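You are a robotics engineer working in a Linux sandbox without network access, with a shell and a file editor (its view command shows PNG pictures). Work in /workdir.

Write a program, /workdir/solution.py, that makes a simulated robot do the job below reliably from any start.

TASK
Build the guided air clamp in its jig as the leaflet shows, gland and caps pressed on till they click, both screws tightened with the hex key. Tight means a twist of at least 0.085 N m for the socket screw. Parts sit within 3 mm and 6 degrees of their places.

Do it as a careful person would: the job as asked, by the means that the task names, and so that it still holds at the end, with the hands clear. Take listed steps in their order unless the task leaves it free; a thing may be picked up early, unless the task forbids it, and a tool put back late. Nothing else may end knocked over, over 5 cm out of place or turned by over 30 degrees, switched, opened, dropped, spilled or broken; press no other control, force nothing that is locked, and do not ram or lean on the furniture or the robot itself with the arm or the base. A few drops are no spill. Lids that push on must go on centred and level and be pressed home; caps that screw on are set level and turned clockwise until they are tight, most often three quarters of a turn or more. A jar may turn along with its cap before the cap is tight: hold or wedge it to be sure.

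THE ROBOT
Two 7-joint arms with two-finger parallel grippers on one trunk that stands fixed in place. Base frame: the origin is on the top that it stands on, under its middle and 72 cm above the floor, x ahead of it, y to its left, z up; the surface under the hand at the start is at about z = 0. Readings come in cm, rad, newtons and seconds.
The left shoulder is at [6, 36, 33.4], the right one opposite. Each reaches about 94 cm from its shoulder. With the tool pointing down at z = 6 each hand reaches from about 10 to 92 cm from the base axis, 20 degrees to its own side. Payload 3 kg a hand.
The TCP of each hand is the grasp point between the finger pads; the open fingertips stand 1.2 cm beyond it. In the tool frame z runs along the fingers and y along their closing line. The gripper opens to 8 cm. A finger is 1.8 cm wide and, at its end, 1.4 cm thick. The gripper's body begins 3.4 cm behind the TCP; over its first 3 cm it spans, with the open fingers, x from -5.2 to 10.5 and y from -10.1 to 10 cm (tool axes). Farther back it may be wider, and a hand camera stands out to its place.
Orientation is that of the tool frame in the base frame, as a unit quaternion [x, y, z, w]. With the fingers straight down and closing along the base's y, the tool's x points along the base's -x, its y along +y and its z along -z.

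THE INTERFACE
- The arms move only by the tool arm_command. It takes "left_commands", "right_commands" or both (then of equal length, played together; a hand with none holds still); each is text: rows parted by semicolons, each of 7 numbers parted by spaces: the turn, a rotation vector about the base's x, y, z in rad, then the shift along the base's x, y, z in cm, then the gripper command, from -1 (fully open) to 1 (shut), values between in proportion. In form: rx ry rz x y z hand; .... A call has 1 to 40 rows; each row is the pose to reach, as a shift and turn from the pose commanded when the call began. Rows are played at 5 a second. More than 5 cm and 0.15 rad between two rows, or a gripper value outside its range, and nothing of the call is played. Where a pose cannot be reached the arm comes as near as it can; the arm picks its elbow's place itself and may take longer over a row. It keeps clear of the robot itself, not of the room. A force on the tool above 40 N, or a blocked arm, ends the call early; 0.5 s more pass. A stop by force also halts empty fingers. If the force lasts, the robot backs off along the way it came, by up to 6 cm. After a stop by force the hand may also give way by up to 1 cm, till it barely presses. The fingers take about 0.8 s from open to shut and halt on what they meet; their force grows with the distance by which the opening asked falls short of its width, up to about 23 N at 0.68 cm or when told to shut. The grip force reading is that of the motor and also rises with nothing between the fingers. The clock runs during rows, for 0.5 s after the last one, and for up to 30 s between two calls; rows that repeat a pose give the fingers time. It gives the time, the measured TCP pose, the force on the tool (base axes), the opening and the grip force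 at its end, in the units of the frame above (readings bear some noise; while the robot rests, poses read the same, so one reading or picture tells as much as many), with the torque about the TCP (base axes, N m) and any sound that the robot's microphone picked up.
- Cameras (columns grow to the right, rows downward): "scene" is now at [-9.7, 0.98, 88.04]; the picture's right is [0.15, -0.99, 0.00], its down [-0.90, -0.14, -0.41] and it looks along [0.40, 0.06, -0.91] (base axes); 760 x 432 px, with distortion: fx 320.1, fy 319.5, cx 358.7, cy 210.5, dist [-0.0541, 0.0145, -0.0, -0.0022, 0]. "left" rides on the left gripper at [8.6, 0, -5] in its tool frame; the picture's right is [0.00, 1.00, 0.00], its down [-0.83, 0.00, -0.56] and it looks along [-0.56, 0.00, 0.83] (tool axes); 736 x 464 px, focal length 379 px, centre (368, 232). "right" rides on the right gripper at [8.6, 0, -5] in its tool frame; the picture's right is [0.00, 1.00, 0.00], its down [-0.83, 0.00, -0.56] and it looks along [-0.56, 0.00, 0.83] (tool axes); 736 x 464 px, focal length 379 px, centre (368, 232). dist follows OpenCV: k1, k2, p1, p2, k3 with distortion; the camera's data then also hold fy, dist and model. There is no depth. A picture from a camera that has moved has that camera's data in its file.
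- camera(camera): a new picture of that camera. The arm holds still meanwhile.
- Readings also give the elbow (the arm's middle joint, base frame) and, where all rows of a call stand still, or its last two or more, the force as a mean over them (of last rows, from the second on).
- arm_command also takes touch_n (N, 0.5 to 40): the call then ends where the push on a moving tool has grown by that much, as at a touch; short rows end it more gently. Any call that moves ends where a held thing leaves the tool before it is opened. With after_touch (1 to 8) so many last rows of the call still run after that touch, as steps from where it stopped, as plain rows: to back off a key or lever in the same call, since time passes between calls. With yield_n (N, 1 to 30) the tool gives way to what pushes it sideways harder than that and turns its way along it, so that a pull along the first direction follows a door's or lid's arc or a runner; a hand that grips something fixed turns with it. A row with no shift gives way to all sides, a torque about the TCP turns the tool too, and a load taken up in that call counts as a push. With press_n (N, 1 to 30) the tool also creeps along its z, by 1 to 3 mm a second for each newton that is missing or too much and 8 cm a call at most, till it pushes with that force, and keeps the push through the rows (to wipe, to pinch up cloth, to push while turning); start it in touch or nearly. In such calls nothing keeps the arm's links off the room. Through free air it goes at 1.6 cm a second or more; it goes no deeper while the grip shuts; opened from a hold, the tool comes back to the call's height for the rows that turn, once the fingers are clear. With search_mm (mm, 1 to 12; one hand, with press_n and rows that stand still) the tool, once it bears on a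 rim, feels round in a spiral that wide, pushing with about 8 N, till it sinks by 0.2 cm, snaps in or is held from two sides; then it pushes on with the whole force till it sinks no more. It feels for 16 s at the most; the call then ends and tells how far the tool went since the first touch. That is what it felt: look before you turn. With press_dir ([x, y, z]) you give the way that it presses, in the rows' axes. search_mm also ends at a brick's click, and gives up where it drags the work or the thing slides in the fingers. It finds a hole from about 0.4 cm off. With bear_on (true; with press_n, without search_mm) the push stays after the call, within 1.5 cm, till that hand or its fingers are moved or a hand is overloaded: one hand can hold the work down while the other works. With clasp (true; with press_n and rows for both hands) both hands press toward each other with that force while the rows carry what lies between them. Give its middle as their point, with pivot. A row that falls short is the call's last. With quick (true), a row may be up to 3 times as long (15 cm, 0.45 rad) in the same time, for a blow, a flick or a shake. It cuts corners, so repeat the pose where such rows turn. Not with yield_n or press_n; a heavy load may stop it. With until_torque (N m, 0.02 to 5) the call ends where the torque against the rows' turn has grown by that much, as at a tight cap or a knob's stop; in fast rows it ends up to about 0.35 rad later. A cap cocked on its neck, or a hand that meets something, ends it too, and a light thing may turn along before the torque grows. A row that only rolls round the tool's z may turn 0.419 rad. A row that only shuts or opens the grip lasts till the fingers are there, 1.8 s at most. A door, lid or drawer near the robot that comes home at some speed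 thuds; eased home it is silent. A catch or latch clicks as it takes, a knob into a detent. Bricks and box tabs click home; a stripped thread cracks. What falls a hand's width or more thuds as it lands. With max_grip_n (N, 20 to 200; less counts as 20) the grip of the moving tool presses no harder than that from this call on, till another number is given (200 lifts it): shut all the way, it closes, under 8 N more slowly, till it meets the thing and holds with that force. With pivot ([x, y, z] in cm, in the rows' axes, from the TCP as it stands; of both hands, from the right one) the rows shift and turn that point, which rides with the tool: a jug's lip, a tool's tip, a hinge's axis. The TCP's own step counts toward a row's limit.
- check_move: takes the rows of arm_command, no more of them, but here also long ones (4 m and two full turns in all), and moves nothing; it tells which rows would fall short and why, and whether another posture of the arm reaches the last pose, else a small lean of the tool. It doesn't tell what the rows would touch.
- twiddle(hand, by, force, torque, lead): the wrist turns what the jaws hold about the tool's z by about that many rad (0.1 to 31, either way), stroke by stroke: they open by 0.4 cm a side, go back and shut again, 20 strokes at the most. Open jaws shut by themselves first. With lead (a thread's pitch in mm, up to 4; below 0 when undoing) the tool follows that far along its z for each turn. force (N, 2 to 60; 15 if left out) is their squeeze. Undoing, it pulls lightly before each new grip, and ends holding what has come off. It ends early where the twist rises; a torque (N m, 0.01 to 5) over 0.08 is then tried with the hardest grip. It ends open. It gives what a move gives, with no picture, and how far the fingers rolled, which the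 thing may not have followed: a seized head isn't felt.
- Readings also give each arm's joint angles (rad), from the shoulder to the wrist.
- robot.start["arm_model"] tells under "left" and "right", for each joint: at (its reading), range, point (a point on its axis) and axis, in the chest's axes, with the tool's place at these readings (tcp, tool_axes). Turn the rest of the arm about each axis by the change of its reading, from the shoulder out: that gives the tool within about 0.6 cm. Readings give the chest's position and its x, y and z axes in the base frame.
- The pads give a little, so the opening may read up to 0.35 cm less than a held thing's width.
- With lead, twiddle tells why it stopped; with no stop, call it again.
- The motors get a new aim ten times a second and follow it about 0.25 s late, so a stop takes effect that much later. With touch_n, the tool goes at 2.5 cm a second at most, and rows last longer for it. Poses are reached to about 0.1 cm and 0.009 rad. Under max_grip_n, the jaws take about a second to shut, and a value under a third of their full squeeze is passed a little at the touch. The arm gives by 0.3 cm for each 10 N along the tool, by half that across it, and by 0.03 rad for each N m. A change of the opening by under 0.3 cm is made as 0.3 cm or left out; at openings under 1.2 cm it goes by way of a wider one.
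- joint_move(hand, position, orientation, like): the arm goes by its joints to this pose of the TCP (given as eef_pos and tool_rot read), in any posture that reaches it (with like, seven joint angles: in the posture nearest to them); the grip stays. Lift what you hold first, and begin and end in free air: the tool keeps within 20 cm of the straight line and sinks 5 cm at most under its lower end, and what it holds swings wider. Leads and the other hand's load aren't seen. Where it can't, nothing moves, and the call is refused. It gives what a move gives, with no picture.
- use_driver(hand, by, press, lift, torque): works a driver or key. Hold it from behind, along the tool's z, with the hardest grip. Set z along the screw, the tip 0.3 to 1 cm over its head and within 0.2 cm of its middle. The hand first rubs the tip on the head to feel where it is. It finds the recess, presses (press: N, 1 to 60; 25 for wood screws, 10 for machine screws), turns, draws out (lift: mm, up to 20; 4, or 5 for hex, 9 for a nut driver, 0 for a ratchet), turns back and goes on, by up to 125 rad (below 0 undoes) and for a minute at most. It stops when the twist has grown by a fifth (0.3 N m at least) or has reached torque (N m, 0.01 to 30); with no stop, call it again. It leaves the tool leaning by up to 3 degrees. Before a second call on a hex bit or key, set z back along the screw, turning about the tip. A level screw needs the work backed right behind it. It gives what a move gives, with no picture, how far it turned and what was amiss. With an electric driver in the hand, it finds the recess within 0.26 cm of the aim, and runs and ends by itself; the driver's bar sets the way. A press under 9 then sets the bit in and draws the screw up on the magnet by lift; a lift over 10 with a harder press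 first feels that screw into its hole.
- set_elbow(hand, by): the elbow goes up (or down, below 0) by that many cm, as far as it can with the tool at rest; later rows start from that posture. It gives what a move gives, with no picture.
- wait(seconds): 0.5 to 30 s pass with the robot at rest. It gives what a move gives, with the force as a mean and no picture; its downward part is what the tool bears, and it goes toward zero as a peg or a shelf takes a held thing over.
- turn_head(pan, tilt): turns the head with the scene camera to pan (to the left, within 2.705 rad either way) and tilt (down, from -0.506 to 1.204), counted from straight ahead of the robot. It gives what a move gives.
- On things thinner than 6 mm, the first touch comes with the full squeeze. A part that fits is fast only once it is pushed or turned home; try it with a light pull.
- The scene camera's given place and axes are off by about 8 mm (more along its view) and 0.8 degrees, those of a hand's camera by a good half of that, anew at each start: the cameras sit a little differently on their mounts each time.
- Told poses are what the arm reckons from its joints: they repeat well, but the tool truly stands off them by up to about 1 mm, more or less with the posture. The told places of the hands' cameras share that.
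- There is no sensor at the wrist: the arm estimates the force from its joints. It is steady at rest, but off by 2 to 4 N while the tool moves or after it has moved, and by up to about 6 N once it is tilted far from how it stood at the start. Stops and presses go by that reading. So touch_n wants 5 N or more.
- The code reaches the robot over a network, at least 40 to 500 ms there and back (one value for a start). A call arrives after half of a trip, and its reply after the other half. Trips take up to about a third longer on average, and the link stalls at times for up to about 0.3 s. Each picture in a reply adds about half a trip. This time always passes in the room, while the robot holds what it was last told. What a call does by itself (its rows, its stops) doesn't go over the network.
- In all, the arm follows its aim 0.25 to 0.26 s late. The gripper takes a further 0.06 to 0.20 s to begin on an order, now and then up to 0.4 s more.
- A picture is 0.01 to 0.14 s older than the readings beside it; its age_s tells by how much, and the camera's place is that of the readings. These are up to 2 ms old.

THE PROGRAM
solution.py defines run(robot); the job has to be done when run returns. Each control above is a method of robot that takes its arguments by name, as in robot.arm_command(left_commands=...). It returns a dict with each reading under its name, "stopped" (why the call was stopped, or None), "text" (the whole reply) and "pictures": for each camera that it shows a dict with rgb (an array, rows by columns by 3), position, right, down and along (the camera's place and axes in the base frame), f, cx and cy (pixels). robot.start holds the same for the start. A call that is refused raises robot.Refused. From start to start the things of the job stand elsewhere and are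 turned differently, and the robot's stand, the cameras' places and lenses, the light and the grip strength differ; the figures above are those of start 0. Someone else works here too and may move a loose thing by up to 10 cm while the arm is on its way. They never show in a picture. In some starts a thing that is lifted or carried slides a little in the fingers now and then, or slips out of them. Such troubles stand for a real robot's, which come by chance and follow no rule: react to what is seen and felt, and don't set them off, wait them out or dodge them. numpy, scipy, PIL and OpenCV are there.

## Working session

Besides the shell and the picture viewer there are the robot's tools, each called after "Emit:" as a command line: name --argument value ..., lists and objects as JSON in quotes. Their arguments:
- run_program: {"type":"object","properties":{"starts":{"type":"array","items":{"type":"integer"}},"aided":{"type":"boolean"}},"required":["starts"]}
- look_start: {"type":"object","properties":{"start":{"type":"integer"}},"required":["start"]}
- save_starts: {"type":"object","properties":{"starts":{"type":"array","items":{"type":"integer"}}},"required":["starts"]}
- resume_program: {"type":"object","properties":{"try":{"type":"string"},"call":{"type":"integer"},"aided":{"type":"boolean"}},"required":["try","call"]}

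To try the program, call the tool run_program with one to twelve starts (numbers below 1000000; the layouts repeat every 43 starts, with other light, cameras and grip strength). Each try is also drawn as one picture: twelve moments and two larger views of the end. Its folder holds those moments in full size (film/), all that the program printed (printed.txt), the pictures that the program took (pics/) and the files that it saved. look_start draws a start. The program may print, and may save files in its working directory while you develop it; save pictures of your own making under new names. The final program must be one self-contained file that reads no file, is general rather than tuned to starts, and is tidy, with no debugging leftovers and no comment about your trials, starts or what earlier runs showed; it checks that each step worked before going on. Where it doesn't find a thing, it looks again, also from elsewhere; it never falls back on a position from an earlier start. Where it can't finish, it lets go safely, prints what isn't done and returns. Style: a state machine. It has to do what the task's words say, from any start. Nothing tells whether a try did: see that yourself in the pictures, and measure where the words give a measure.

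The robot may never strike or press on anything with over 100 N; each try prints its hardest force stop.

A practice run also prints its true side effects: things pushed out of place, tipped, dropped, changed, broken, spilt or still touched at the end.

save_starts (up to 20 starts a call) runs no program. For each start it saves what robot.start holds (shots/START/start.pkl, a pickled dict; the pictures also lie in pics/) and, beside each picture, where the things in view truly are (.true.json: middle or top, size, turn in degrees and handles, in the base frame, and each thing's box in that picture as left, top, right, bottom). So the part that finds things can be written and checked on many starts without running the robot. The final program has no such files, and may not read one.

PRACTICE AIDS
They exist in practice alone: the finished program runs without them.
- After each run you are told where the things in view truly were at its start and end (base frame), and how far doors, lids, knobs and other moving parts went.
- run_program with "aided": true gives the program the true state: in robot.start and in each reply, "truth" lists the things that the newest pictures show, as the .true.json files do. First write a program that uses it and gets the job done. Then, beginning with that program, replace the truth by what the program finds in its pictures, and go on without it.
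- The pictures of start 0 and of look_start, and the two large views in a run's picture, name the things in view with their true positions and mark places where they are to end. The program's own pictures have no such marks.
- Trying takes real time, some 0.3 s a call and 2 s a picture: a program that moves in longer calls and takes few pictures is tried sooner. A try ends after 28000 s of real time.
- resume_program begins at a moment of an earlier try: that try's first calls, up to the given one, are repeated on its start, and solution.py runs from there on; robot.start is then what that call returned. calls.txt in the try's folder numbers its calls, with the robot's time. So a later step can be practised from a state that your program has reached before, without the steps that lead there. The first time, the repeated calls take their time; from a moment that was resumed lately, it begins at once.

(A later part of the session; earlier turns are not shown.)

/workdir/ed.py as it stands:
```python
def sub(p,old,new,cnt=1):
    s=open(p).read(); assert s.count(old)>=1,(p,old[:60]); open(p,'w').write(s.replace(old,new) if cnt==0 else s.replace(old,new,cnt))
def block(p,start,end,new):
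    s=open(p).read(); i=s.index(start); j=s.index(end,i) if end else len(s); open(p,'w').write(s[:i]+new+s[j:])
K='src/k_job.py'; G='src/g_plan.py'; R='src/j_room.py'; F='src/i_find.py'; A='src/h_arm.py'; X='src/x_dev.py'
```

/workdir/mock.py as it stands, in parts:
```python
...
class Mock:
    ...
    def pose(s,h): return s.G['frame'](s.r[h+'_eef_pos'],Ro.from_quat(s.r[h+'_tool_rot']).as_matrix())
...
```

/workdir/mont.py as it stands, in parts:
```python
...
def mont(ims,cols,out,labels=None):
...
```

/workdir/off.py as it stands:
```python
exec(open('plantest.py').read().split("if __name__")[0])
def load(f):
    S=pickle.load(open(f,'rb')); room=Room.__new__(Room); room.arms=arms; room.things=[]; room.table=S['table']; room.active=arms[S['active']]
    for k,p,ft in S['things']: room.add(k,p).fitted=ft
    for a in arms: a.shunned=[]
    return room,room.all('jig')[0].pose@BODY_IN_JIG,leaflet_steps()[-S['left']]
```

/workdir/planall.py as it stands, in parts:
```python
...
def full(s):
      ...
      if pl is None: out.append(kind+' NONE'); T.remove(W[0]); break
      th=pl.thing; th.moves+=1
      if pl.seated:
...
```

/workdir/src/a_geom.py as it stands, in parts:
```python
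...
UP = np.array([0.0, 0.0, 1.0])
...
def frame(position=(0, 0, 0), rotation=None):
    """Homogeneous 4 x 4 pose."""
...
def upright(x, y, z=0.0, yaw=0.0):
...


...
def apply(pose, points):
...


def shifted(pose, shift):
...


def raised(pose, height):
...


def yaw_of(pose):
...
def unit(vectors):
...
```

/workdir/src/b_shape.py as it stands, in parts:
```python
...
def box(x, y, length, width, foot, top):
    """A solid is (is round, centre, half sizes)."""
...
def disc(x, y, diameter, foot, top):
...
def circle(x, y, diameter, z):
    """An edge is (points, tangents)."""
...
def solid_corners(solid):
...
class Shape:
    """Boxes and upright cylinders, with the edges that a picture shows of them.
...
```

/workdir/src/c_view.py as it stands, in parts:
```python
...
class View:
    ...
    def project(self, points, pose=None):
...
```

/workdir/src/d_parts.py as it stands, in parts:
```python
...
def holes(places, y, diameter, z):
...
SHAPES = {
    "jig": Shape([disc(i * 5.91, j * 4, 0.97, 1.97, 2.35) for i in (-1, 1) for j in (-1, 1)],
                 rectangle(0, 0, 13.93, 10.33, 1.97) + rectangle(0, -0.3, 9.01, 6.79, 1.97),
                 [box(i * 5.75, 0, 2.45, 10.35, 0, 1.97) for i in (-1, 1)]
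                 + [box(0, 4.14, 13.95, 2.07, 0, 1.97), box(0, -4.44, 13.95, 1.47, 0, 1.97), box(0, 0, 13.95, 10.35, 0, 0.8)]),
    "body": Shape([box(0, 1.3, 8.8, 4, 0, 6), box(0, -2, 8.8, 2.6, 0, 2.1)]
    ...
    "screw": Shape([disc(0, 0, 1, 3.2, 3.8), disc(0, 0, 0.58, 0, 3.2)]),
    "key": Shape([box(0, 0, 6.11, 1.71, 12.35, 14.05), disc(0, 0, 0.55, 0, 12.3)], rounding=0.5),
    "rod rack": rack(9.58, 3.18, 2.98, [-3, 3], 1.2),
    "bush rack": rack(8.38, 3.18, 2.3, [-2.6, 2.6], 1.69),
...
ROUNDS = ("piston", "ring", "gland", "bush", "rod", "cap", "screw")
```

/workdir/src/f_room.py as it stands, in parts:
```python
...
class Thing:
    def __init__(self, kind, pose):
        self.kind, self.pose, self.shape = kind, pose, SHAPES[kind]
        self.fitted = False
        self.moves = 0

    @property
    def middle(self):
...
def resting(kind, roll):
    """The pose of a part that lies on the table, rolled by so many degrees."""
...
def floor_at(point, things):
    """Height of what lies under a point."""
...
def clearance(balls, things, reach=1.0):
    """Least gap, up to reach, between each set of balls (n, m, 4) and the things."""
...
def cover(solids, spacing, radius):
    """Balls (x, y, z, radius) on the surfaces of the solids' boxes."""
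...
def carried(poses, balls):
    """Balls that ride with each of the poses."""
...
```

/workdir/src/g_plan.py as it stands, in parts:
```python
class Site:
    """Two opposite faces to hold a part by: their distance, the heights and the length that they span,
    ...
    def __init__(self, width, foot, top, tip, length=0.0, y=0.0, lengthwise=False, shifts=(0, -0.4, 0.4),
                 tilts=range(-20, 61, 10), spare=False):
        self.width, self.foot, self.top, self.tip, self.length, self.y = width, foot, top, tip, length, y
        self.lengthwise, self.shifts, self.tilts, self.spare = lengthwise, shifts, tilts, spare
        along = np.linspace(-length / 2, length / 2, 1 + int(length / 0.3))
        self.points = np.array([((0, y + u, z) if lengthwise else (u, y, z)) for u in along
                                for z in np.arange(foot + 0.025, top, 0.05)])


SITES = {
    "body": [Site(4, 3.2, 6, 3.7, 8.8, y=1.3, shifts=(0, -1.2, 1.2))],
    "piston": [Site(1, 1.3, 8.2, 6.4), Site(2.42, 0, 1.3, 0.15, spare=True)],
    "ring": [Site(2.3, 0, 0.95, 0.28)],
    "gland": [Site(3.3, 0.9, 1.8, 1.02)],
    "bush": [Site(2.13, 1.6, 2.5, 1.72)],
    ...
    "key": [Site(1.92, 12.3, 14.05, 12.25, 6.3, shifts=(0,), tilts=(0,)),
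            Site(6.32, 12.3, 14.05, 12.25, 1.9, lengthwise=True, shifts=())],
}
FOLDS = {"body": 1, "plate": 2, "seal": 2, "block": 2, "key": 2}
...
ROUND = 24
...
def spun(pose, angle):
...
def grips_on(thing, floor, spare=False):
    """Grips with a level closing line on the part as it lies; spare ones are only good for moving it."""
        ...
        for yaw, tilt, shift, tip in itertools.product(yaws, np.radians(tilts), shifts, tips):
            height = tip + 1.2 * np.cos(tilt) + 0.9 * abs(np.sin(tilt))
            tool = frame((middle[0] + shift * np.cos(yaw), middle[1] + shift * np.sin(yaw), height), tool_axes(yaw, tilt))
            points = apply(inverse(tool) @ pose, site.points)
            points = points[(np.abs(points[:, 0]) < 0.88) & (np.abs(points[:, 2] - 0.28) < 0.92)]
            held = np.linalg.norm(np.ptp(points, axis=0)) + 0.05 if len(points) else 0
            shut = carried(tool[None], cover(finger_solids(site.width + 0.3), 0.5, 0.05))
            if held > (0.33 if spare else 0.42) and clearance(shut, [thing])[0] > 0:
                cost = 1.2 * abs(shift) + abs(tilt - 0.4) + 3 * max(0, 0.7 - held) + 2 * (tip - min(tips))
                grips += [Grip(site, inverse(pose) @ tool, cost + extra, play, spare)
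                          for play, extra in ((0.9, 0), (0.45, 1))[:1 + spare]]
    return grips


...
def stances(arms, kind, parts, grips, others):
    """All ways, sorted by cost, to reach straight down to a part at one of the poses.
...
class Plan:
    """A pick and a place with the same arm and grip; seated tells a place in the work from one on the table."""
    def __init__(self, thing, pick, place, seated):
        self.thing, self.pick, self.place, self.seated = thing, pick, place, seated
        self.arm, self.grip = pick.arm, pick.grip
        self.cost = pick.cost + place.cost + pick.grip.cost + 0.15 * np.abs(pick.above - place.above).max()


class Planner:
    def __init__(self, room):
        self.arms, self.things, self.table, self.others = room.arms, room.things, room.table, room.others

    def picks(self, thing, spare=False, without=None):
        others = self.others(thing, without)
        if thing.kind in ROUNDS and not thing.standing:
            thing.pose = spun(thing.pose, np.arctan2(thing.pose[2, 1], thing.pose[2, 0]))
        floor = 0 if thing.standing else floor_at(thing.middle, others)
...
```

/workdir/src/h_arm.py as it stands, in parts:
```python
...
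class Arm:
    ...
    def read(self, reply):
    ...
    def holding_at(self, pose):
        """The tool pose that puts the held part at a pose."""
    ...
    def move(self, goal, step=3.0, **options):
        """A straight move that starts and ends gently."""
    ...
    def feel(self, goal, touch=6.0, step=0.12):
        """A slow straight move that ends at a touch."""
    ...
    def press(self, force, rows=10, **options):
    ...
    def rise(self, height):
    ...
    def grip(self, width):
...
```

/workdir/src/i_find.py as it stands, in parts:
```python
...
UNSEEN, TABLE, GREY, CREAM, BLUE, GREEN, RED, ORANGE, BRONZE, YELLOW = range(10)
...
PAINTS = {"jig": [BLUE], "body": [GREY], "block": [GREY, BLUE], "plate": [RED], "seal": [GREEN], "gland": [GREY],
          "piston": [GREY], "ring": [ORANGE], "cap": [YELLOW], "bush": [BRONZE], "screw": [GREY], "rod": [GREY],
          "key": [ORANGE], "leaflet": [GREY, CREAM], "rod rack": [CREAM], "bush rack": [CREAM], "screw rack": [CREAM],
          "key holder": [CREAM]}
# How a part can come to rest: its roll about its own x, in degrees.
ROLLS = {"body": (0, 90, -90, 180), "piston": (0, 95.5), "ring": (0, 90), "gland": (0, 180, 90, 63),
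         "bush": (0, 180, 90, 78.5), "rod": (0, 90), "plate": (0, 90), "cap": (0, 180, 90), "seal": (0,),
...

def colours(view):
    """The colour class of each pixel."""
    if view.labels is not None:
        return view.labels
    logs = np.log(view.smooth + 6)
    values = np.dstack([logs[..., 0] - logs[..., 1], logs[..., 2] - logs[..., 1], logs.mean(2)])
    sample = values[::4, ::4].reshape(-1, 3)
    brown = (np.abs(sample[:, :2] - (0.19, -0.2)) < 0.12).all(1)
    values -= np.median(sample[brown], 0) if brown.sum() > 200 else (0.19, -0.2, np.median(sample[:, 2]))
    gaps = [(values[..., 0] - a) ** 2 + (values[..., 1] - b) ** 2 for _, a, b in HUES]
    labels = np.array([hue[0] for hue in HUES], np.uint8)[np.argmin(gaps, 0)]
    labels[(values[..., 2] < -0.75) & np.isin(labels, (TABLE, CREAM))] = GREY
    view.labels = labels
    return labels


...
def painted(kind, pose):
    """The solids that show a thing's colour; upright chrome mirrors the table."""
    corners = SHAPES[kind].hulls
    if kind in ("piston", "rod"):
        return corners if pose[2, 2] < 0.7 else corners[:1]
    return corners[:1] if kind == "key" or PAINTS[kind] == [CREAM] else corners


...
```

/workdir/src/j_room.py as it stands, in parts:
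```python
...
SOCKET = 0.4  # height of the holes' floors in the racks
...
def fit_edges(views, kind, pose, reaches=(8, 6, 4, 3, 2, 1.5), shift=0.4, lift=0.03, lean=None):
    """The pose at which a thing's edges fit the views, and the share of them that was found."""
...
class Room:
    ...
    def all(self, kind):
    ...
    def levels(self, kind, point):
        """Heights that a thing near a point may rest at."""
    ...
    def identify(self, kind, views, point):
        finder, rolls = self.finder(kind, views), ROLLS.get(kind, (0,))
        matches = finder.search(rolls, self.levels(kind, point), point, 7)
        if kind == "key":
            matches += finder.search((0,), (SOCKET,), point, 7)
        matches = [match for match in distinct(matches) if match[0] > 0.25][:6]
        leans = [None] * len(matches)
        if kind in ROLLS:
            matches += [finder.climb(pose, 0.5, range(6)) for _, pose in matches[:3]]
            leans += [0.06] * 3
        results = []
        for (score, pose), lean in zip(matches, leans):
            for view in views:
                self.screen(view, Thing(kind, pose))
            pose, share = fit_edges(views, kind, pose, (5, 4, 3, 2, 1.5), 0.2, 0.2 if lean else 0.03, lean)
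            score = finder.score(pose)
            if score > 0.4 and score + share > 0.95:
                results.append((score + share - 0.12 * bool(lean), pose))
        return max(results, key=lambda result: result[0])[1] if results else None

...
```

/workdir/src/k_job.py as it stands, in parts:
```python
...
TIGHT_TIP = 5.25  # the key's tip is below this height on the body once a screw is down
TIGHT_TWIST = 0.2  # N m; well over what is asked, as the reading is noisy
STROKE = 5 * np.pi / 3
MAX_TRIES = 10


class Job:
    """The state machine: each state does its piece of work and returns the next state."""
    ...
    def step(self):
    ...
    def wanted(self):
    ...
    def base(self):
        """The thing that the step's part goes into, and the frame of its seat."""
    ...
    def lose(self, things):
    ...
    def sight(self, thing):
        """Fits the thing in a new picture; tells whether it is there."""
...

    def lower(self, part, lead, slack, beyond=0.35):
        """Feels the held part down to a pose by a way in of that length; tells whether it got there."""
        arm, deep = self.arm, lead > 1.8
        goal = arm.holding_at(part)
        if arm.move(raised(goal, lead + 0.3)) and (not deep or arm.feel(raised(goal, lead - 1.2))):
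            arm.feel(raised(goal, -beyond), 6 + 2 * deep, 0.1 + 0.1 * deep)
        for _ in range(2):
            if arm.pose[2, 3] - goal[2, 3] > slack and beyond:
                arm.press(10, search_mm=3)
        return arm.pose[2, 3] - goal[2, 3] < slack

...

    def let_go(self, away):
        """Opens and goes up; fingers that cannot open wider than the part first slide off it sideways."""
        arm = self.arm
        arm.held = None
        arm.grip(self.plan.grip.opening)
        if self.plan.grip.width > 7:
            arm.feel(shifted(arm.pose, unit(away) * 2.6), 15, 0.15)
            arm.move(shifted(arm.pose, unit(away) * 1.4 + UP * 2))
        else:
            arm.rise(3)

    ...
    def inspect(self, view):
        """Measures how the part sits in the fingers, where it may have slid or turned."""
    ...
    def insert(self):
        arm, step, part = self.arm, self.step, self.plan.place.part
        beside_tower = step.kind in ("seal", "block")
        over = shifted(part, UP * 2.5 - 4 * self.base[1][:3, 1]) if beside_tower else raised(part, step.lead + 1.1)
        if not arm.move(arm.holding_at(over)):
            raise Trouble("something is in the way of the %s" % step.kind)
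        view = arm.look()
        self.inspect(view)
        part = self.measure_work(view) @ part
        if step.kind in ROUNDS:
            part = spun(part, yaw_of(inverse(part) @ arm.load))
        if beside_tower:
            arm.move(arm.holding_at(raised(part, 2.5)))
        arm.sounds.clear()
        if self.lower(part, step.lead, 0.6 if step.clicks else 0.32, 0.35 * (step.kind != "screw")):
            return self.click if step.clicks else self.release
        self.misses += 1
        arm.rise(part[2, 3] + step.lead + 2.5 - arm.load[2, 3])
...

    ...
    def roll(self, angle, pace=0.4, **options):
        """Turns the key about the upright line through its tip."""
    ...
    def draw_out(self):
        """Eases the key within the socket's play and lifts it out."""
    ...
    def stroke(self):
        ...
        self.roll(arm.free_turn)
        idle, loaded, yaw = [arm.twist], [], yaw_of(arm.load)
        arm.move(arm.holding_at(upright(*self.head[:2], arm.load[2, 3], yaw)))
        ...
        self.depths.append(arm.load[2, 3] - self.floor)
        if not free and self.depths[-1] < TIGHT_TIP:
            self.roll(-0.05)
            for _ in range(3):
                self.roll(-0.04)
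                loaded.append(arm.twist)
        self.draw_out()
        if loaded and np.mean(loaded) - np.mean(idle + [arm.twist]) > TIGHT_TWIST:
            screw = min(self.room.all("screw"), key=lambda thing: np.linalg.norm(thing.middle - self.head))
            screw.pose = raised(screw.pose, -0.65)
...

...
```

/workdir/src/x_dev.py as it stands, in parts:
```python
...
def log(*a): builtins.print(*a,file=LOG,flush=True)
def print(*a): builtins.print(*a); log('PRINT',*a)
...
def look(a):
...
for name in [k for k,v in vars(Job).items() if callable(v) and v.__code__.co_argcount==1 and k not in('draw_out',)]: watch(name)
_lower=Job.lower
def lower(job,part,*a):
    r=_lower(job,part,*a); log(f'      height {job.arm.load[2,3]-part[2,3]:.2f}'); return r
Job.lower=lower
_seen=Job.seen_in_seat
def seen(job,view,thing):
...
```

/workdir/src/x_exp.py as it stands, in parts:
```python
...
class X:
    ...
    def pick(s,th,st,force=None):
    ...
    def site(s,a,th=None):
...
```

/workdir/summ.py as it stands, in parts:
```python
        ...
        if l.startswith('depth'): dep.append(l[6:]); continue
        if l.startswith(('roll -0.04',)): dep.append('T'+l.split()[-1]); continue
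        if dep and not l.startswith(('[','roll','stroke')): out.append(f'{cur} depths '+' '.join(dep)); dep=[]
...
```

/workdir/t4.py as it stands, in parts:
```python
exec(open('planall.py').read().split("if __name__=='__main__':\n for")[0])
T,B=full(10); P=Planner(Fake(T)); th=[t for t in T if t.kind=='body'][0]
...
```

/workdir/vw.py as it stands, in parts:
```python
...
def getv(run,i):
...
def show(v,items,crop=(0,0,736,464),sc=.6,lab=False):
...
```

View /workdir/v/a.png

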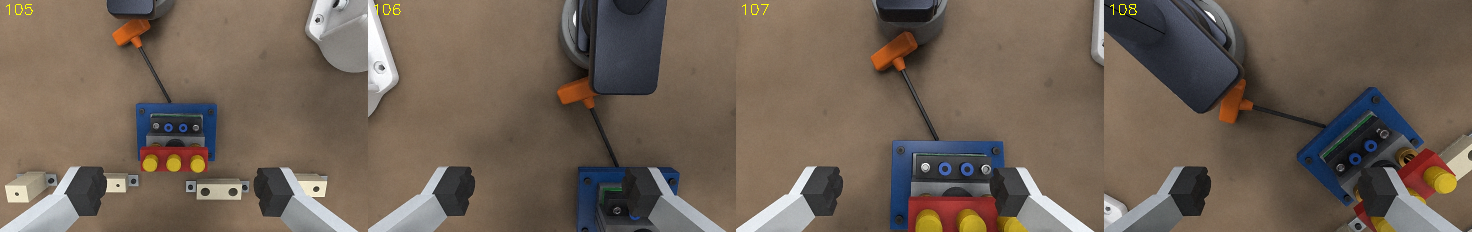

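```bash
cd /workdir && cat > /tmp/a.py <<'EOF'
exec(open('vw.py').read().split("if __name__")[0])
SHAPES['key']=Shape([box(0, 0, 6.11, 1.71, 12.35, 14.05), disc(0,0,1.3,10.6,12.35), disc(0, 0, 0.55, 0, 10.6)], rounding=0.5)
vs=[getv('039_start17',i) for i in (105,106,107,108)]
yaw=np.radians(111); P=upright(12.5,.6,0,yaw)@shifted(resting('key',87),(0,0,0))
best=None
for yaw in np.radians([111,-69]):
    P=upright(0,0,0,yaw)@resting('key',87); P=shifted(P,(np.array([12.5,.6,0])-apply(P,UP*7))*(1,1,0))
    p,s=fit_edges(vs,'key',P,(16,12,8,6,4,3,2,1.5),.5,.5,.1); print(s,apply(p,UP*7),p[2,:3])
    if best is None or s>best[0]: best=(s,p)
ims=[]
for v in (vs[0],vs[2]):
    c=v.project(apply(best[1],UP*11)).astype(int); ims.append(show(v,[('key',best[1],[])],(c[0]-70,max(0,c[1]-70),c[0]+70,max(0,c[1]-70)+140),4.5))
mont(ims,2,'v/a.png',['a','b'])
EOF
python /tmp/a.py; cat src/b_shape.py | sed -n 1,75p
```

```text
0.345679012345679 [12.411  0.746  0.918] [-0.016  0.996  0.082]
0.7081260364842454 [12.573  0.72   1.366] [-0.205  0.959  0.197]

# ------------------------------------------------------------------ shapes

def box(x, y, length, width, foot, top):
    """A solid is (is round, centre, half sizes)."""
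    return False, np.array([x, y, (foot + top) / 2]), np.array([length, width, top - foot]) / 2


def disc(x, y, diameter, foot, top):
    return (True,) + box(x, y, diameter, diameter, foot, top)[1:]


def circle(x, y, diameter, z):
    """An edge is (points, tangents)."""
    angles = np.linspace(0, 2 * np.pi, 32, endpoint=False)
    spokes = np.c_[np.cos(angles), np.sin(angles), 0 * angles]
    return spokes * diameter / 2 + (x, y, z), np.cross(UP, spokes)


def line(start, end):
    start, end = np.array(start, float), np.array(end, float)
    count = int(np.clip(round(np.linalg.norm(end - start) * 3.1), 3, 16))
    points = start + (np.arange(count)[:, None] + 0.5) / count * (end - start)
    return points, np.tile(unit(end - start), (count, 1))


def rectangle(x, y, length, width, z):
    corners = [(x + i * length / 2, y + j * width / 2, z) for i, j in ((1, 1), (-1, 1), (-1, -1), (1, -1))]
    return [line(corners[i - 1], corners[i]) for i in range(4)]


def solid_edges(solid):
    is_round, (x, y, z), (a, b, c) = solid
    if is_round:
        return [circle(x, y, 2 * a, z + c), circle(x, y, 2 * a, z - c)]
    posts = [line((x + i * a, y + j * b, z - c), (x + i * a, y + j * b, z + c)) for i in (-1, 1) for j in (-1, 1)]
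    return rectangle(x, y, 2 * a, 2 * b, z + c) + rectangle(x, y, 2 * a, 2 * b, z - c) + posts


def solid_corners(solid):
    is_round, centre, half = solid
    if is_round:
        return np.vstack([points[::2] for points, _ in solid_edges(solid)])
    return centre + half * np.array([(i, j, k) for i in (-1, 1) for j in (-1, 1) for k in (-1, 1)])


def hidden(points, eye, solids):
    """Which points one of the solids hides from the eye."""
    rays = eye - points
    rays = np.where(np.abs(rays) < 1e-6, 1e-6, rays)
    result = np.zeros(len(points), bool)
    for is_round, centre, half in solids:
        start, half = points - centre, half - 0.02
        first, second = (-half - start) / rays, (half - start) / rays
        enter, leave = np.minimum(first, second).max(1), np.maximum(first, second).min(1)
        if is_round:
            square = (rays[:, :2] ** 2).sum(1)
            middle = -(start[:, :2] * rays[:, :2]).sum(1) / square
            spread = middle ** 2 - ((start[:, :2] ** 2).sum(1) - half[0] ** 2) / square
            root = np.sign(spread) * np.sqrt(np.abs(spread))
            enter, leave = np.maximum(enter, middle - root), np.minimum(leave, middle + root)
        result |= np.maximum(enter, 0) < np.minimum(leave, 1)
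    return result


def rounded_flanks(solid, radius, eye):
    """The outline, seen from the eye, of a box with rounded edges that just holds the solid."""
    _, centre, half = solid
    core, edges = half - radius / 2 ** 0.5, []
    for along in np.eye(3):
        for signs in itertools.product((-1, 1), repeat=2):
            corner = np.insert(signs, along.argmax(), 0)
            normal = unit(np.cross(along, eye - centre - corner * core))
            normal *= np.sign(normal @ corner) * (normal * corner * (normal @ corner) >= 0).all()
            edges.append(line(*(centre + corner * core + radius * normal + end * along * core for end in (-1, 1))))
```

View /workdir/v/a.png

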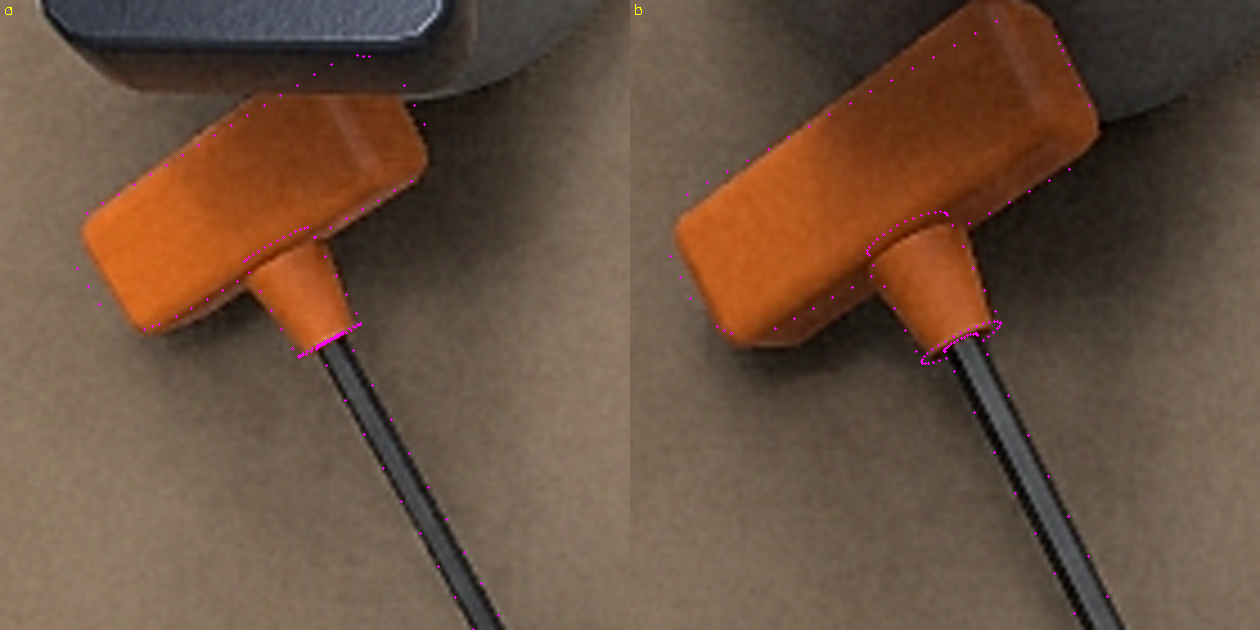

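```bash
cd /workdir && sed -n 76,125p src/b_shape.py; cat src/c_view.py
```

```text
    return edges


class Shape:
    """Boxes and upright cylinders, with the edges that a picture shows of them.

    Plain solids show no edges. Hulls, where given, are what shows of a thing whose solids hold a safety margin.
    With a rounding, the first solid's edges are rounded to that radius."""

    def __init__(self, solids, marks=(), plain=(), hulls=None, rounding=0.0):
        self.sharp, self.marks, self.plain, self.rounding = list(solids[bool(rounding):]), list(marks), list(plain), rounding
        self.solids = list(solids) + self.plain
        self.edges = [edge for solid in self.sharp for edge in solid_edges(solid)] + self.marks
        self.corners = [solid_corners(solid) for solid in self.solids]
        self.hulls = hulls or self.corners
        self.height = max(centre[2] + half[2] for _, centre, half in self.solids)
        self.radius = max(np.hypot(*corners[:, :2].T).max() for corners in self.corners)

    def joined(self, other, shift):
        """One shape of this one and another that stands square to it."""
        sharp, plain = ([(is_round, centre + shift, half) for is_round, centre, half in solids]
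                        for solids in (other.sharp, other.plain))
        marks = [(points + shift, tangents) for points, tangents in other.marks]
        return Shape(self.sharp + sharp, self.marks + marks, self.plain + plain)

    def outline(self, eye):
        """Points and tangents of all edges, with the round flanks as seen from the eye."""
        edges = self.edges + (rounded_flanks(self.solids[0], self.rounding, eye) if self.rounding else [])
        for _, centre, half in (solid for solid in self.sharp if solid[0]):
            away = eye[:2] - centre[:2]
            spread = np.arccos(min(1, half[0] / max(np.linalg.norm(away), 1e-6)))
            for angle in np.arctan2(away[1], away[0]) + np.array([-spread, spread]):
                middle = centre + half[0] * np.array([np.cos(angle), np.sin(angle), 0])
                edges.append(line(middle - UP * half[2], middle + UP * half[2]))
        return np.vstack([edge[0] for edge in edges]), np.vstack([edge[1] for edge in edges])


def finger_solids(opening):
    solids = []
    for sign in (-1, 1):
        inner = sign * opening / 2
        solids += [box(0, inner + sign * 0.68, 1.85, 1.4, -0.7, 1.2),
                   box(0, inner + sign * 1.25, 2.1, 1.4, -1.6, -0.6),
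                   box(0, inner + sign * 1.7, 2.2, 1.5, -3.4, -1.6)]
    return solids


# ---------------------------------------------------------------- pictures

class View:
    """A hand camera's picture with the poses of camera and tool."""

    def __init__(self, picture, mount, opening, side=None):
        self.rgb = np.asarray(picture["rgb"], np.float32)
        self.smooth = cv2.GaussianBlur(self.rgb, (0, 0), 0.8)
        self.size = np.array(self.rgb.shape[1::-1])
        self.focal = picture["f"]
        self.centre = np.array([picture["cx"], picture["cy"]]) - 0.5
        axes = turn(turn_vector(np.array([picture[key] for key in ("right", "down", "along")], float).T))
        self.told = frame(picture["position"], axes)
        self.pose = self.told @ mount
        self.tool = self.told @ inverse(CAMERA)
        self.opening, self.side = opening, side
        self.screens = []
        self.labels = None

    def project(self, points, pose=None):
        local = apply(inverse(self.pose if pose is None else pose), points)
        return local[..., :2] / np.maximum(local[..., 2:], 0.5) * self.focal + self.centre

    def on_level(self, pixels, z):
        """Where the rays of the pixels meet a height."""
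        flat = (np.asarray(pixels, float) - self.centre) / self.focal
        rays = np.concatenate([flat, np.ones_like(flat[..., :1])], -1) @ self.pose[:3, :3].T
        return self.pose[:3, 3] + rays * (z - self.pose[2, 3]) / np.minimum(rays[..., 2:], -0.02)

    def inside(self, pixels, border=3):
        return ((pixels > border) & (pixels < self.size - 1 - border)).all(-1)

    def covered(self, points):
        """Which points lie behind the fingers or behind other known things."""
        fingers = [(False, centre, half + 0.06) for _, centre, half in finger_solids(self.opening)]
        result = np.zeros(len(points), bool)
        for solids, pose in [(fingers, self.tool)] + self.screens:
            back = inverse(pose)
            result |= hidden(apply(back, points), apply(back, self.pose[:3, 3]), solids)
        return result

    def redness(self, points):
        """The median logarithm of red over green where the points show."""
        colour = cv2.remap(self.smooth, self.project(points)[None].astype(np.float32), None, cv2.INTER_LINEAR)[0]
        return np.median(np.log((colour[:, 0] + 3) / (colour[:, 1] + 3)))

    def contrast(self, pixels, normals, offsets):
        """Relative colour step across each normal, at each offset along it."""
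        spots = pixels[:, None] + normals[:, None] * offsets[:, None]
        before, after = (cv2.remap(self.smooth, (spots + normals[:, None] * side).astype(np.float32), None,
                                   cv2.INTER_LINEAR, borderMode=cv2.BORDER_REPLICATE) for side in (-0.8, 0.8))
        level = (before + after).mean((1, 2))[:, None] / 2
        return np.linalg.norm(after - before, axis=2) / (level + 30)


def trace(view, shape, pose, camera=None, visibility=True):
    """Pixels of a shape's edges; with visibility also their normals and which of them show."""
    camera = view.pose if camera is None else camera
    eye = apply(inverse(pose), camera[:3, 3])
    points, tangents = shape.outline(eye)
    world = apply(pose, points)
    pixels = view.project(world, camera)
    if not visibility:
        return pixels
    along = view.project(apply(pose, points + 0.01 * tangents), camera) - pixels
    shown = view.inside(pixels) & ~hidden(points, eye, shape.solids) & ~view.covered(world)
    shown &= np.linalg.norm(along, axis=1) > 0.03
    return pixels, unit(along[:, ::-1] * (1, -1)), shown


def edge_offsets(view, pixels, normals, reach):
    """Offset to the best edge near each pixel, and how distinct that edge is (0 to 1)."""
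    offsets = np.arange(-reach - 1, reach + 1.01, 0.5)
    steps = view.contrast(pixels, normals, offsets)
    middle = steps[:, 1:-1]
    peaks = (middle >= steps[:, :-2]) & (middle > steps[:, 2:])
    merit = peaks * np.sqrt(middle) * np.exp(-0.7 * (offsets[1:-1] / reach) ** 2)
    rows, best = np.arange(len(pixels)), merit.argmax(1) + 1
    low, top, high = steps[rows, best - 1], steps[rows, best], steps[rows, best + 1]
    fine = np.clip(0.25 * (high - low) / np.maximum(2 * top - low - high, 1e-6), -0.3, 0.3)
    return offsets[best] + fine, np.clip((top - 0.04) / 0.12, 0, 1) * peaks[rows, best - 1]


def align(scene, spread, reaches=(4, 3, 2, 1.5, 1.5)):
    """Fits parameters so that edges fall on the pictures' edges.

    scene(parameters) lists (view, shape, pose, camera pose); spread is each parameter's
    expected size. Returns the parameters, the share of edge points found and their number."""
    spread = np.asarray(spread, float)
    values = np.zeros(len(spread))
    share, count = 0.0, 0
    for reach in reaches:
        items = scene(values)
        nudged = [scene(values + step) for step in np.diag(spread * 1e-3)]
        slopes, offsets, weights = [], [], []
        for index, item in enumerate(items):
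            pixels, normals, shown = trace(*item)
            if not shown.any():
                continue
            offset, weight = edge_offsets(item[0], pixels[shown], normals[shown], reach)
            moves = np.array([trace(*other[index], visibility=False) - pixels for other in nudged])
            slopes.append((moves * normals).sum(2).T[shown] * 1e3)
            offsets.append(offset)
            weights.append(weight)
        if not slopes:
            return values, 0.0, 0
        slopes, offsets, weights = np.vstack(slopes), np.concatenate(offsets), np.concatenate(weights)
        step, rest = np.zeros(len(spread)), offsets
        for scale in (reach, reach / 2, reach / 3):
            trust = weights / (1 + (rest / scale) ** 2) ** 2 / 2
            step = np.linalg.solve(slopes.T @ (slopes * trust[:, None]) + np.eye(len(spread)),
                                   slopes.T @ (trust * offsets) - values / spread)
            rest = offsets - slopes @ step
        values = values + step * spread
        share, count = float(np.mean((weights > 0.2) & (np.abs(rest) < 1.3))), len(rest)
    return values, share, count


def nudge(pose, change, about=(0, 0, 0)):
    """The pose after a shift and a turn (six numbers, base axes) about one of its points."""
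    point = apply(pose, about)
    rotation = turn(change[3:6])
    return frame(point + change[:3] - rotation @ point, rotation) @ pose
```

```bash
cd /workdir && cat > /tmp/p.py <<'EOF'
exec(open('ed.py').read())
P='src/d_parts.py'
sub(P,'''    "key": Shape([box(0, 0, 6.11, 1.71, 12.35, 14.05), disc(0, 0, 0.55, 0, 12.3)], rounding=0.5),
''','''    "key": Shape([box(0, 0, 6.11, 1.71, 12.35, 14.05), disc(0, 0, 0.55, 0, 10.55)], holes([0], 0, 1, 10.55),
                 [disc(0, 0, 1, 10.55, 12.35)],
                 [solid_corners(box(0, 0, 6.11, 1.71, 12.35, 14.05)),
                  np.vstack([circle(0, 0, 1.55, 12.35)[0], circle(0, 0, 1, 10.55)[0]]),
                  solid_corners(disc(0, 0, 0.55, 0, 10.55))], rounding=0.5),
''')
sub(F,'''    return corners[:1] if kind == "key" or PAINTS[kind] == [CREAM] else corners
''','''    return corners[:2] if kind == "key" else corners[:1] if PAINTS[kind] == [CREAM] else corners
''')
block(F,"# How a part can come to rest","\n\n\ndef colours",'')
sub(F,'"key holder": [CREAM]}\n\n','"key holder": [CREAM]}\n')
open(P,'a').write('''# How a part can come to rest: its roll about its own x, in degrees. The last is its steadiest way to lie.
ROLLS = {"body": (0, 180, -90, 90), "piston": (0, 95.5), "ring": (0, 90), "gland": (0, 180, 63, 90),
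         "bush": (0, 180, 90, 78.5), "rod": (0, 90), "plate": (0, 90), "cap": (0, 180, 90), "seal": (0,),
         "block": (0, 180, 90), "screw": (0, 180, 86.3), "key": (87,)}
''')
sub('src/f_room.py','''        self.moves = 0
''','')
sub(R,'''self.levels(kind, point), point, 7)''','''self.levels(kind, point), point, 9)''')
sub(R,'''(SOCKET,), point, 7)''','''(SOCKET,), point, 9)''')
sub(G,'''                 tilts=range(-20, 61, 10), spare=False):''','''                 tilts=range(-20, 61, 10), spare=False, cost=0.0):''')
sub(G,'''self.lengthwise, self.shifts, self.tilts, self.spare = lengthwise, shifts, tilts, spare''','''self.lengthwise, self.shifts, self.tilts, self.spare, self.cost = lengthwise, shifts, tilts, spare, cost''')
sub(G,'''            Site(6.32, 12.3, 14.05, 12.25, 1.9, lengthwise=True, shifts=())],''','''            Site(6.32, 12.3, 14.05, 12.25, 1.9, lengthwise=True, shifts=(0,), tilts=(0,), cost=4),
            Site(0.55, 6.5, 10.4, 7.4, lengthwise=True, shifts=(), cost=4)],''')
sub(G,"cost = 1.2 * abs(shift)","cost = site.cost + 1.2 * abs(shift)")
sub(G,'''        self.cost = pick.cost + place.cost''','''        self.cramped = pick.cramped or place.cramped
        self.cost = pick.cost + place.cost''')
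block(G,"class Planner:",None,'''def ways_to_put(kind, sideways):
    """Poses of a part put down over the origin: standing, let go just above the table, or on its side."""
    poses = [] if kind == "key" else [np.eye(4), frame(UP * 0.35)]
    if sideways and ROLLS[kind][-1]:
        rest = resting(kind, ROLLS[kind][-1])
        rest = shifted(rest, Thing(kind, rest).middle * (-1, -1, 0))
        poses += [spun(rest, angle + np.pi / 2 * (kind in ROUNDS)) for angle in (0, np.pi)]
    return poses


class Planner:
    def __init__(self, room):
        self.arms, self.things, self.table, self.others = room.arms, room.things, room.table, room.others

    def picks(self, thing, spare=False):
        others = self.others(thing)
        if thing.kind in ROUNDS and not thing.standing:
            thing.pose = spun(thing.pose, np.arctan2(thing.pose[2, 1], thing.pose[2, 0]))
        floor = 0 if thing.standing else floor_at(thing.middle, others)
        folds = FOLDS.get(thing.kind, ROUND) if thing.standing else 1
        parts = [spun(thing.pose, 2 * np.pi * k / folds) for k in range(folds)]
        return stances(self.arms, thing.kind, parts, grips_on(thing, floor, spare), others)

    def pair(self, thing, picks, parts, seated):
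        """The cheapest plan from one of the picks to one of the part's poses."""
        groups = {}
        grips = list({pick.grip: None for pick in sorted(picks, key=lambda pick: pick.cost + pick.grip.cost)})
        for first in range(0, len(grips), 30):
            arms = [arm for arm in self.arms if any(pick.arm is arm for pick in picks)]
            for place in stances(arms, thing.kind, parts, grips[first:first + 30], self.others(thing)):
                groups.setdefault((place.arm, place.grip), []).append(place)
            plans = [Plan(thing, pick, place, seated) for pick in picks
                     for place in groups.get((pick.arm, pick.grip), [])[:8]]
            if plans:
                return min(plans, key=lambda plan: plan.cost)
        return None

    def direct(self, thing, seat):
        folds = FOLDS.get(thing.kind, ROUND)
        return self.pair(thing, self.picks(thing), [spun(seat, 2 * np.pi * k / folds) for k in range(folds)], True)

    def free_spots(self, thing, size, arm):
        """A few places on the table with room all round, well apart, the near ones first."""
        spots = np.array([(x, y, 0.0) for x in range(16, 60, 2) for y in range(-70, 71, 2)])
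        outline = self.table[:, :2].astype(np.float32)
        spots = spots[[cv2.pointPolygonTest(outline, tuple(spot[:2]), True) > 9 for spot in spots]]
        others = self.others(thing)
        low = clearance(np.c_[spots, np.full(len(spots), size)][:, None], others, 4)
        high = clearance(np.c_[spots + UP * 12, np.full(len(spots), 5)][:, None], others, 7)
        reach = np.linalg.norm(spots[:, :2] - arm.chain.base[:2], axis=1)
        costs = 0.03 * np.linalg.norm(spots - thing.pose[:3, 3], axis=1) + 0.08 * np.maximum(np.abs(reach - 40) - 10, 0)
        chosen = []
        for i in np.argsort(costs - low - 0.5 * high):
            if len(chosen) < 3 and low[i] > 1 and all(np.linalg.norm(spots[i] - other) > 10 for other in chosen):
                chosen.append(spots[i])
        return chosen

    @staticmethod
    def supposing(thing, pose, question):
        """The answer to a question if the thing were at a pose."""
        true, thing.pose = thing.pose, pose
        answer = question()
        thing.pose = true
        return answer

    def aside(self, thing, useful=lambda plan: True, sideways=True):
        """A plan that puts the part on a free spot, in a way that proves useful with the part there."""
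        picks = self.picks(thing, spare=True)
        for rest, arm in itertools.product(ways_to_put(thing.kind, sideways), {pick.arm: None for pick in picks}):
            lying = rest[2, 2] < 0.9
            for x, y, _ in self.free_spots(thing, max(thing.shape.radius, lying * thing.shape.height / 2), arm):
                parts = [upright(x, y, 0, yaw) @ rest for yaw in np.arange(12) * np.pi / 6]
                for _ in range(4 if lying or thing.kind not in ROUNDS else 1):
                    plan = self.pair(thing, [pick for pick in picks if pick.arm is arm], parts, False)
                    if not plan:
                        break
                    if self.supposing(thing, plan.place.part, lambda: useful(plan)):
                        return plan
                    parts = [part for part in parts if np.abs(part - plan.place.part)[:3, :3].max() > 0.6]
                    if not parts:
                        break
        return None

    def way(self, wanted, seat):
        """A plan that seats one of the wanted parts or, where that is safer, first puts it down elsewhere."""
        def leads_on(plan):
            onward = plan.cost < limit and self.direct(plan.thing, seat)
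            if onward:
                return plan.cost + onward.cost < limit
            return not (best or plan.thing.standing) and self.aside(plan.thing, sideways=False)

        best = min(filter(None, (self.direct(thing, seat) for thing in wanted)), key=lambda plan: plan.cost, default=None)
        limit = best.cost - 1 if best else np.inf
        for thing in wanted if not best or best.cramped else ():
            if thing.kind != "key" or not thing.standing:
                plan = self.aside(thing, leads_on, sideways=not (best or thing.standing and thing.kind not in ROUNDS))
                if plan:
                    return plan
        return best

    def toward(self, wanted, seat):
        """The next plan on the way to seating one of the wanted parts; it may move a part that is in the way."""
        loose = [thing for thing in self.others(*wanted) if thing.kind in SITES and not thing.fitted]
        space = carried(seat[None], cover(wanted[0].shape.solids, 0.8, 0.3))
        for thing in loose:
            if clearance(space, [thing])[0] < 0:
                return self.aside(thing)
        plan = self.way(wanted, seat)
        for other in loose:
            near = min(np.hypot(*(other.middle - pose[:3, 3])[:2]) for pose in [seat] + [thing.pose for thing in wanted])
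            if not plan and near < 15 and other.kind not in ("rod", "key") \\
                    and self.supposing(other, frame((0, 0, -50)), lambda: self.way(wanted, seat)):
                plan = self.aside(other, lambda _: self.way(wanted, seat), sideways=False)
        return plan
''')
# screw dabbing, set_down
block(K,"    def lower(self, part, lead, slack","    def let_go",'''    def lower(self, part, lead, beyond=0.35):
        """Feels the held part down to a pose by a way in of that length; returns how high above it the part stays."""
        arm, deep = self.arm, lead > 1.8
        goal = arm.holding_at(part)
        if arm.move(raised(goal, lead + 0.3)) and (not deep or arm.feel(raised(goal, lead - 1.2))):
            arm.feel(raised(goal, -beyond), 6 + 2 * deep, 0.1 + 0.1 * deep)
        return arm.load[2, 3] - part[2, 3]

    def work_in(self, part, lead, slack):
        """Lowers the held part into a hole, feeling round for it where it catches; tells whether it went in."""
        self.lower(part, lead)
        for _ in range(2):
            if self.arm.load[2, 3] - part[2, 3] > slack:
                self.arm.press(10, search_mm=3)
        return self.arm.load[2, 3] - part[2, 3] < slack

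    def dab_in(self, part, lead):
        """A screw swivels in the fingers if its tip is dragged, so its hole is sought by dabbing."""
        arm = self.arm
        across = unit(arm.pose[:3, 1] * (1, 1, 0))
        for ahead, side in DABS:
            aim = shifted(part, ahead * np.cross(UP, across) + side * across)
            if self.lower(aim, lead, 0) < lead - 0.35:
                arm.feel(arm.holding_at(aim), 10)
                return True
            arm.move(raised(arm.pose, part[2, 3] + lead + 0.3 - arm.load[2, 3]))
        return False

    def set_down(self):
        arm, thing, part = self.arm, self.arm.held, self.plan.place.part
        depth = floor_at(part[:3, 3], self.room.others(thing)) - part[2, 3]
        arm.move(arm.holding_at(raised(part, max(0.8, depth) + 1.7)))
        self.inspect(arm.look())
        if depth > 1.5:
            self.work_in(part, depth, 0.6)
        else:
            self.lower(part, 0.8)
        thing.pose = shifted(arm.load, UP * (part[2, 3] - arm.load[2, 3]))
        self.let_go(-arm.pose[:3, 2] * (1, 1, 0))
        there = self.sight(thing)
        arm.rise(self.plan.place.hover[2, 3] - arm.pose[2, 3])
        return self.choose if there else self.lose([thing])

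''')
sub(K,'''        if self.lower(part, step.lead, 0.6 if step.clicks else 0.32, 0.35 * (step.kind != "screw")):
''','''        if self.dab_in(part, step.lead) if step.kind == "screw" else self.work_in(part, step.lead, 0.6 if step.clicks else 0.32):
''')
sub(K,'''MAX_TRIES = 10
''','''DABS = [(ahead, side) for sides in ((0,), (0.18, -0.18)) for ahead in (0, 0.2, -0.2, 0.4, -0.4) for side in sides]
MAX_TRIES = 10
''')
sub(K,'''        if not free and self.depths[-1] < TIGHT_TIP:
            self.roll(-0.05)
            for _ in range(3):
                self.roll(-0.04)
                loaded.append(arm.twist)
        self.draw_out()
        if loaded and np.mean(loaded) - np.mean(idle + [arm.twist]) > TIGHT_TWIST:
''','''        for _ in range(8 if not free and self.depths[-1] < TIGHT_TIP else 0):
            if loaded - np.mean(idle) < TIGHT_TWIST + 0.1:
                self.roll(-0.03)
                loaded = arm.twist
        self.draw_out()
        if loaded - np.mean(idle + [arm.twist]) > TIGHT_TWIST:
''')
sub(K,"idle, loaded, yaw = [arm.twist], [], yaw_of(arm.load)","idle, loaded, yaw = [arm.twist], -np.inf, yaw_of(arm.load)")
sub(K,"TIGHT_TWIST = 0.2 ","TIGHT_TWIST = 0.28 ")
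sub(X,'''_lower=Job.lower
def lower(job,part,*a):
    r=_lower(job,part,*a); log(f'      height {job.arm.load[2,3]-part[2,3]:.2f}'); return r
Job.lower=lower
''','''_lower=Job.lower
def lower(job,part,*a):
    r=_lower(job,part,*a); log(f'      height {job.arm.load[2,3]-part[2,3]:.2f}'); return r
Job.lower=lower
''')
sub('planall.py',"th=pl.thing; th.moves+=1","th=pl.thing")
sub('summ.py',"('roll -0.04',)","('roll -0.03',)")
EOF
python /tmp/p.py && python mk.py && sed -n '/^PAINTS/,/^def colours/p' src/i_find.py; export OMP_NUM_THREADS=1; (python planall.py 0 6 10 24 34 36 40 > pa0.txt 2>&1 &) ; timeout 570 python planall.py 3 13 17 25 35 39 41 > pa1.txt 2>&1; sleep 5; cat pa0.txt pa1.txt | sort -n
```

```text
PAINTS = {"jig": [BLUE], "body": [GREY], "block": [GREY, BLUE], "plate": [RED], "seal": [GREEN], "gland": [GREY],
          "piston": [GREY], "ring": [ORANGE], "cap": [YELLOW], "bush": [BRONZE], "screw": [GREY], "rod": [GREY],
          "key": [ORANGE], "leaflet": [GREY, CREAM], "rod rack": [CREAM], "bush rack": [CREAM], "screw rack": [CREAM],
          "key holder": [CREAM]}


def colours(view):
0 21 body c5.5 ring:ring>(24,14)c10.9t-15
3 22 body:body>(32,28)c4.6t25 seal c6.0
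6 24 ring c12.4 seal c5.5 block c5.3 screw? screw?
10 26 body:body>(26,12)c12.5t25 cap c6.5 seal:seal>(20,-12)c3.2t15 screw?
13 25 seal:seal>(16,-14)c7.2t20 block:block>(16,-14)c2.0t5 screw c8.6
17 27 body c5.4 gland:gland>(30,54)c14.6t60 plate:plate>(36,-38)c6.3t50 seal c5.5 block:block>(18,-12)c1.6t40
24 28 seal c16.6
25 37 body:body>(20,12)c6.3t55 seal NONE screw:screw>(48,-24)c0.6t10
34 38 body:bush>(16,-14)c0.2t30 ring c11.5 plate c12.5 seal? screw? screw?
35 33 body c5.2 plate c7.5 cap c6.6 cap c9.7 screw c5.6
36 32 body:body>(36,36)c7.3t70 cap:cap>(30,6)c3.1t-20 seal:seal>(20,-4)c1.9t5
39 23 ring:ring>(44,2)c3.1t35 cap c10.7 screw? screw?
40 23 ring:ring>(26,2)c1.0t-5 seal:seal>(22,0)c4.7t45 seal c6.3
41 39 body:bush>(22,10)c0.3t35 body:body>(54,-28)c10.3t10 ring c6.3 plate:plate>(20,12)c7.6t30 seal c6.7
```

```bash
cd /workdir && sed -i 's/TIGHT_TWIST = 0.28 /TIGHT_TWIST = 0.25 /' src/k_job.py && cat > /tmp/a.py <<'EOF'
exec(open('off.py').read())
room,B,step=load('runs/039_start25/s0350.pkl'); P=Planner(room); seal=room.all('seal')[0]; seat=B@step.seat
print([(t.kind,t.middle.round(1)) for t in room.things if not t.fitted])
def d(L): return [(s.arm.side[0],round(np.degrees(np.arctan2(-s.tool[0,1],s.tool[1,1]))),round(np.degrees(np.arcsin(s.tool[2,0]))),s.grip.width,round(s.cost,1)) for s in L[:8]],len(L)
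def rep():
    print('picks',d(P.picks(seal))); print('spare',d(P.picks(seal,True)))
    G=grips_on(seal,0); print('places',d(stances(arms,'seal',[seat,spun(seat,np.pi)],G,room.others(seal))))
rep()
for t in room.all('screw'):
    if np.linalg.norm(t.middle-seal.middle)<15: print('screw picks',d(P.picks(t,True))); room.things.remove(t); rep()
EOF
python /tmp/a.py
```

```text
[('mast', array([ 0.,  0., 45.])), ('arm base', array([ 6. , 36. , 22.5])), ('arm base', array([  6. , -36. ,  22.5])), ('leaflet', array([ 67.1, -26.1,  13.3])), ('jig', array([ 34. , -20. ,   1.2])), ('key', array([ 44. , -47. ,   7.4])), ('rod rack', array([44. ,  2.5,  1.5])), ('bush rack', array([ 45.2, -12. ,   1.1])), ('screw rack', array([ 44. , -33. ,   1.1])), ('key holder', array([ 44. , -47. ,   2.5])), ('block', array([ 24.2, -20.2,   1.5])), ('seal', array([ 51.4, -30. ,   0.3])), ('screw', array([ 52.4, -39.8,   1.9])), ('screw', array([39.5,  1.8,  1.9]))]
picks ([], 0)
spare ([], 0)
places ([('l', -180, 20, 7.97, np.float64(2.7)), ('l', -180, 25, 7.97, np.float64(3.2)), ('l', -180, 30, 7.97, np.float64(3.6)), ('l', -180, 35, 7.97, np.float64(4.0)), ('l', -180, 40, 7.97, np.float64(4.7))], 5)
screw picks ([('r', 0, 0, 1, np.float64(0.0)), ('r', 0, 0, 1, np.float64(0.0)), ('r', 0, 0, 1, np.float64(0.0)), ('r', 0, 0, 1, np.float64(0.0)), ('r', 0, 0, 1, np.float64(0.0)), ('r', 0, 0, 1, np.float64(0.0)), ('r', 0, 0, 1, np.float64(0.0)), ('r', 0, 0, 1, np.float64(0.0))], 442)
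picks ([], 0)
spare ([], 0)
places ([('l', -180, 20, 7.97, np.float64(2.7)), ('l', -180, 25, 7.97, np.float64(3.2)), ('l', -180, 30, 7.97, np.float64(3.6)), ('l', -180, 35, 7.97, np.float64(4.0)), ('l', -180, 40, 7.97, np.float64(4.7))], 5)
```

```bash
cd /workdir && python - <<'EOF'
import pickle,glob,re
for i in range(73,84): print(i,pickle.load(open(f'runs/039_start25/v{i:03d}.pkl','rb'))['w'],end='; ')
print()
for d in sorted(glob.glob('runs/03[479]*')):
    L=open(d+'/log.txt').read()
    m=re.findall(r'SEAT seal \S+ v(\d+)',L)
    W=[pickle.load(open(f,'rb'))['w'] for f in sorted(glob.glob(d+'/v*.pkl'))]
    print(d,[pickle.load(open(f'{d}/v{int(i):03d}.pkl','rb'))['w'] for i in m],sorted({w for w in W if w>7.9}))
EOF
grep -h "touch_=15\|touch_=25" runs/03*/log.txt | cut -c1-130 | head; python - <<'EOF'
import json,glob
for f in glob.glob('/workdir/shots/0/*/*.true.json')+glob.glob('/workdir/shots/0/*.true.json'):
    T=json.load(open(f)); T=T if isinstance(T,list) else T.get('things',T)
    for t in T:
        if 'seal' in t['name']: print(t)
EOF
```

```text
73 2.7; 74 8.01; 75 7.9; 76 8.01; 77 8.01; 78 8.01; 79 8.01; 80 8.01; 81 8.01; 82 8.01; 83 8.01; 
runs/034_start5 [] []
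runs/037_start0 [8.01] [7.92, 7.98, 8.01]
runs/037_start1 [] [7.97, 7.99]
runs/037_start2 [] [7.98, 8.01]
runs/037_start3 [] [8.0]
runs/037_start4 [] [7.96, 7.98, 8.0]
runs/037_start6 [] [8.0]
runs/037_start7 [] [8.0]
runs/037_start8 [] [8.01]
runs/039_start1 [7.99] [7.94, 7.97, 7.99]
runs/039_start10 [8.0] [7.94, 7.97, 8.0]
runs/039_start17 [8.01] [8.01]
runs/039_start2 [8.01] [7.98, 8.01]
runs/039_start25 [] [8.01]
runs/039_start3 [8.0] [7.94, 7.97, 8.0]
runs/039_start34 [8.0] [7.96, 7.98, 8.0]
runs/039_start6 [8.0] [7.98, 8.0]
      [19 touch_=25] z=2.01 err [ 0.03 -0.2   0.45] f [0.6, 1.4, 10.4] w 7.99   
      [19 touch_=25] z=1.99 err [ 0.11 -0.08  0.43] f [-0.7, 0.9, 8.1] w 7.97   
      [19 touch_=25] z=2.01 err [ 0.02 -0.12  0.45] f [0.7, 1.0, 11.7] w 7.99   
      [19 touch_=25] z=2.02 err [ 0.07 -0.13  0.46] f [-1.0, 0.2, 10.0] w 7.97   
      [19 touch_=25] z=2.02 err [ 0.07 -0.16  0.47] f [-0.3, 1.2, 11.9] w 7.99   
      [19 touch_=25] z=2.13 err [ 0.07 -0.05  0.57] f [-1.1, 0.8, 12.4] w 8.0   
{'name': 'seal plate', 'centre': [16.3, -7.5, 0.4], 'size': [8.0, 2.4, 0.7], 'yaw': -116.0, 'tilt': 0, 'foot_top_z': [0.0, 0.7], 'box': [391, 248, 419, 271]}
{'name': 'seal plate', 'centre': [16.3, -7.5, 0.4], 'size': [8.0, 2.4, 0.7], 'yaw': -116.0, 'tilt': 0, 'foot_top_z': [0.0, 0.7]}
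{'name': 'seal plate', 'centre': [16.3, -7.5, 0.4], 'size': [8.0, 2.4, 0.7], 'yaw': -116.0, 'tilt': 0, 'foot_top_z': [0.0, 0.7]}
```

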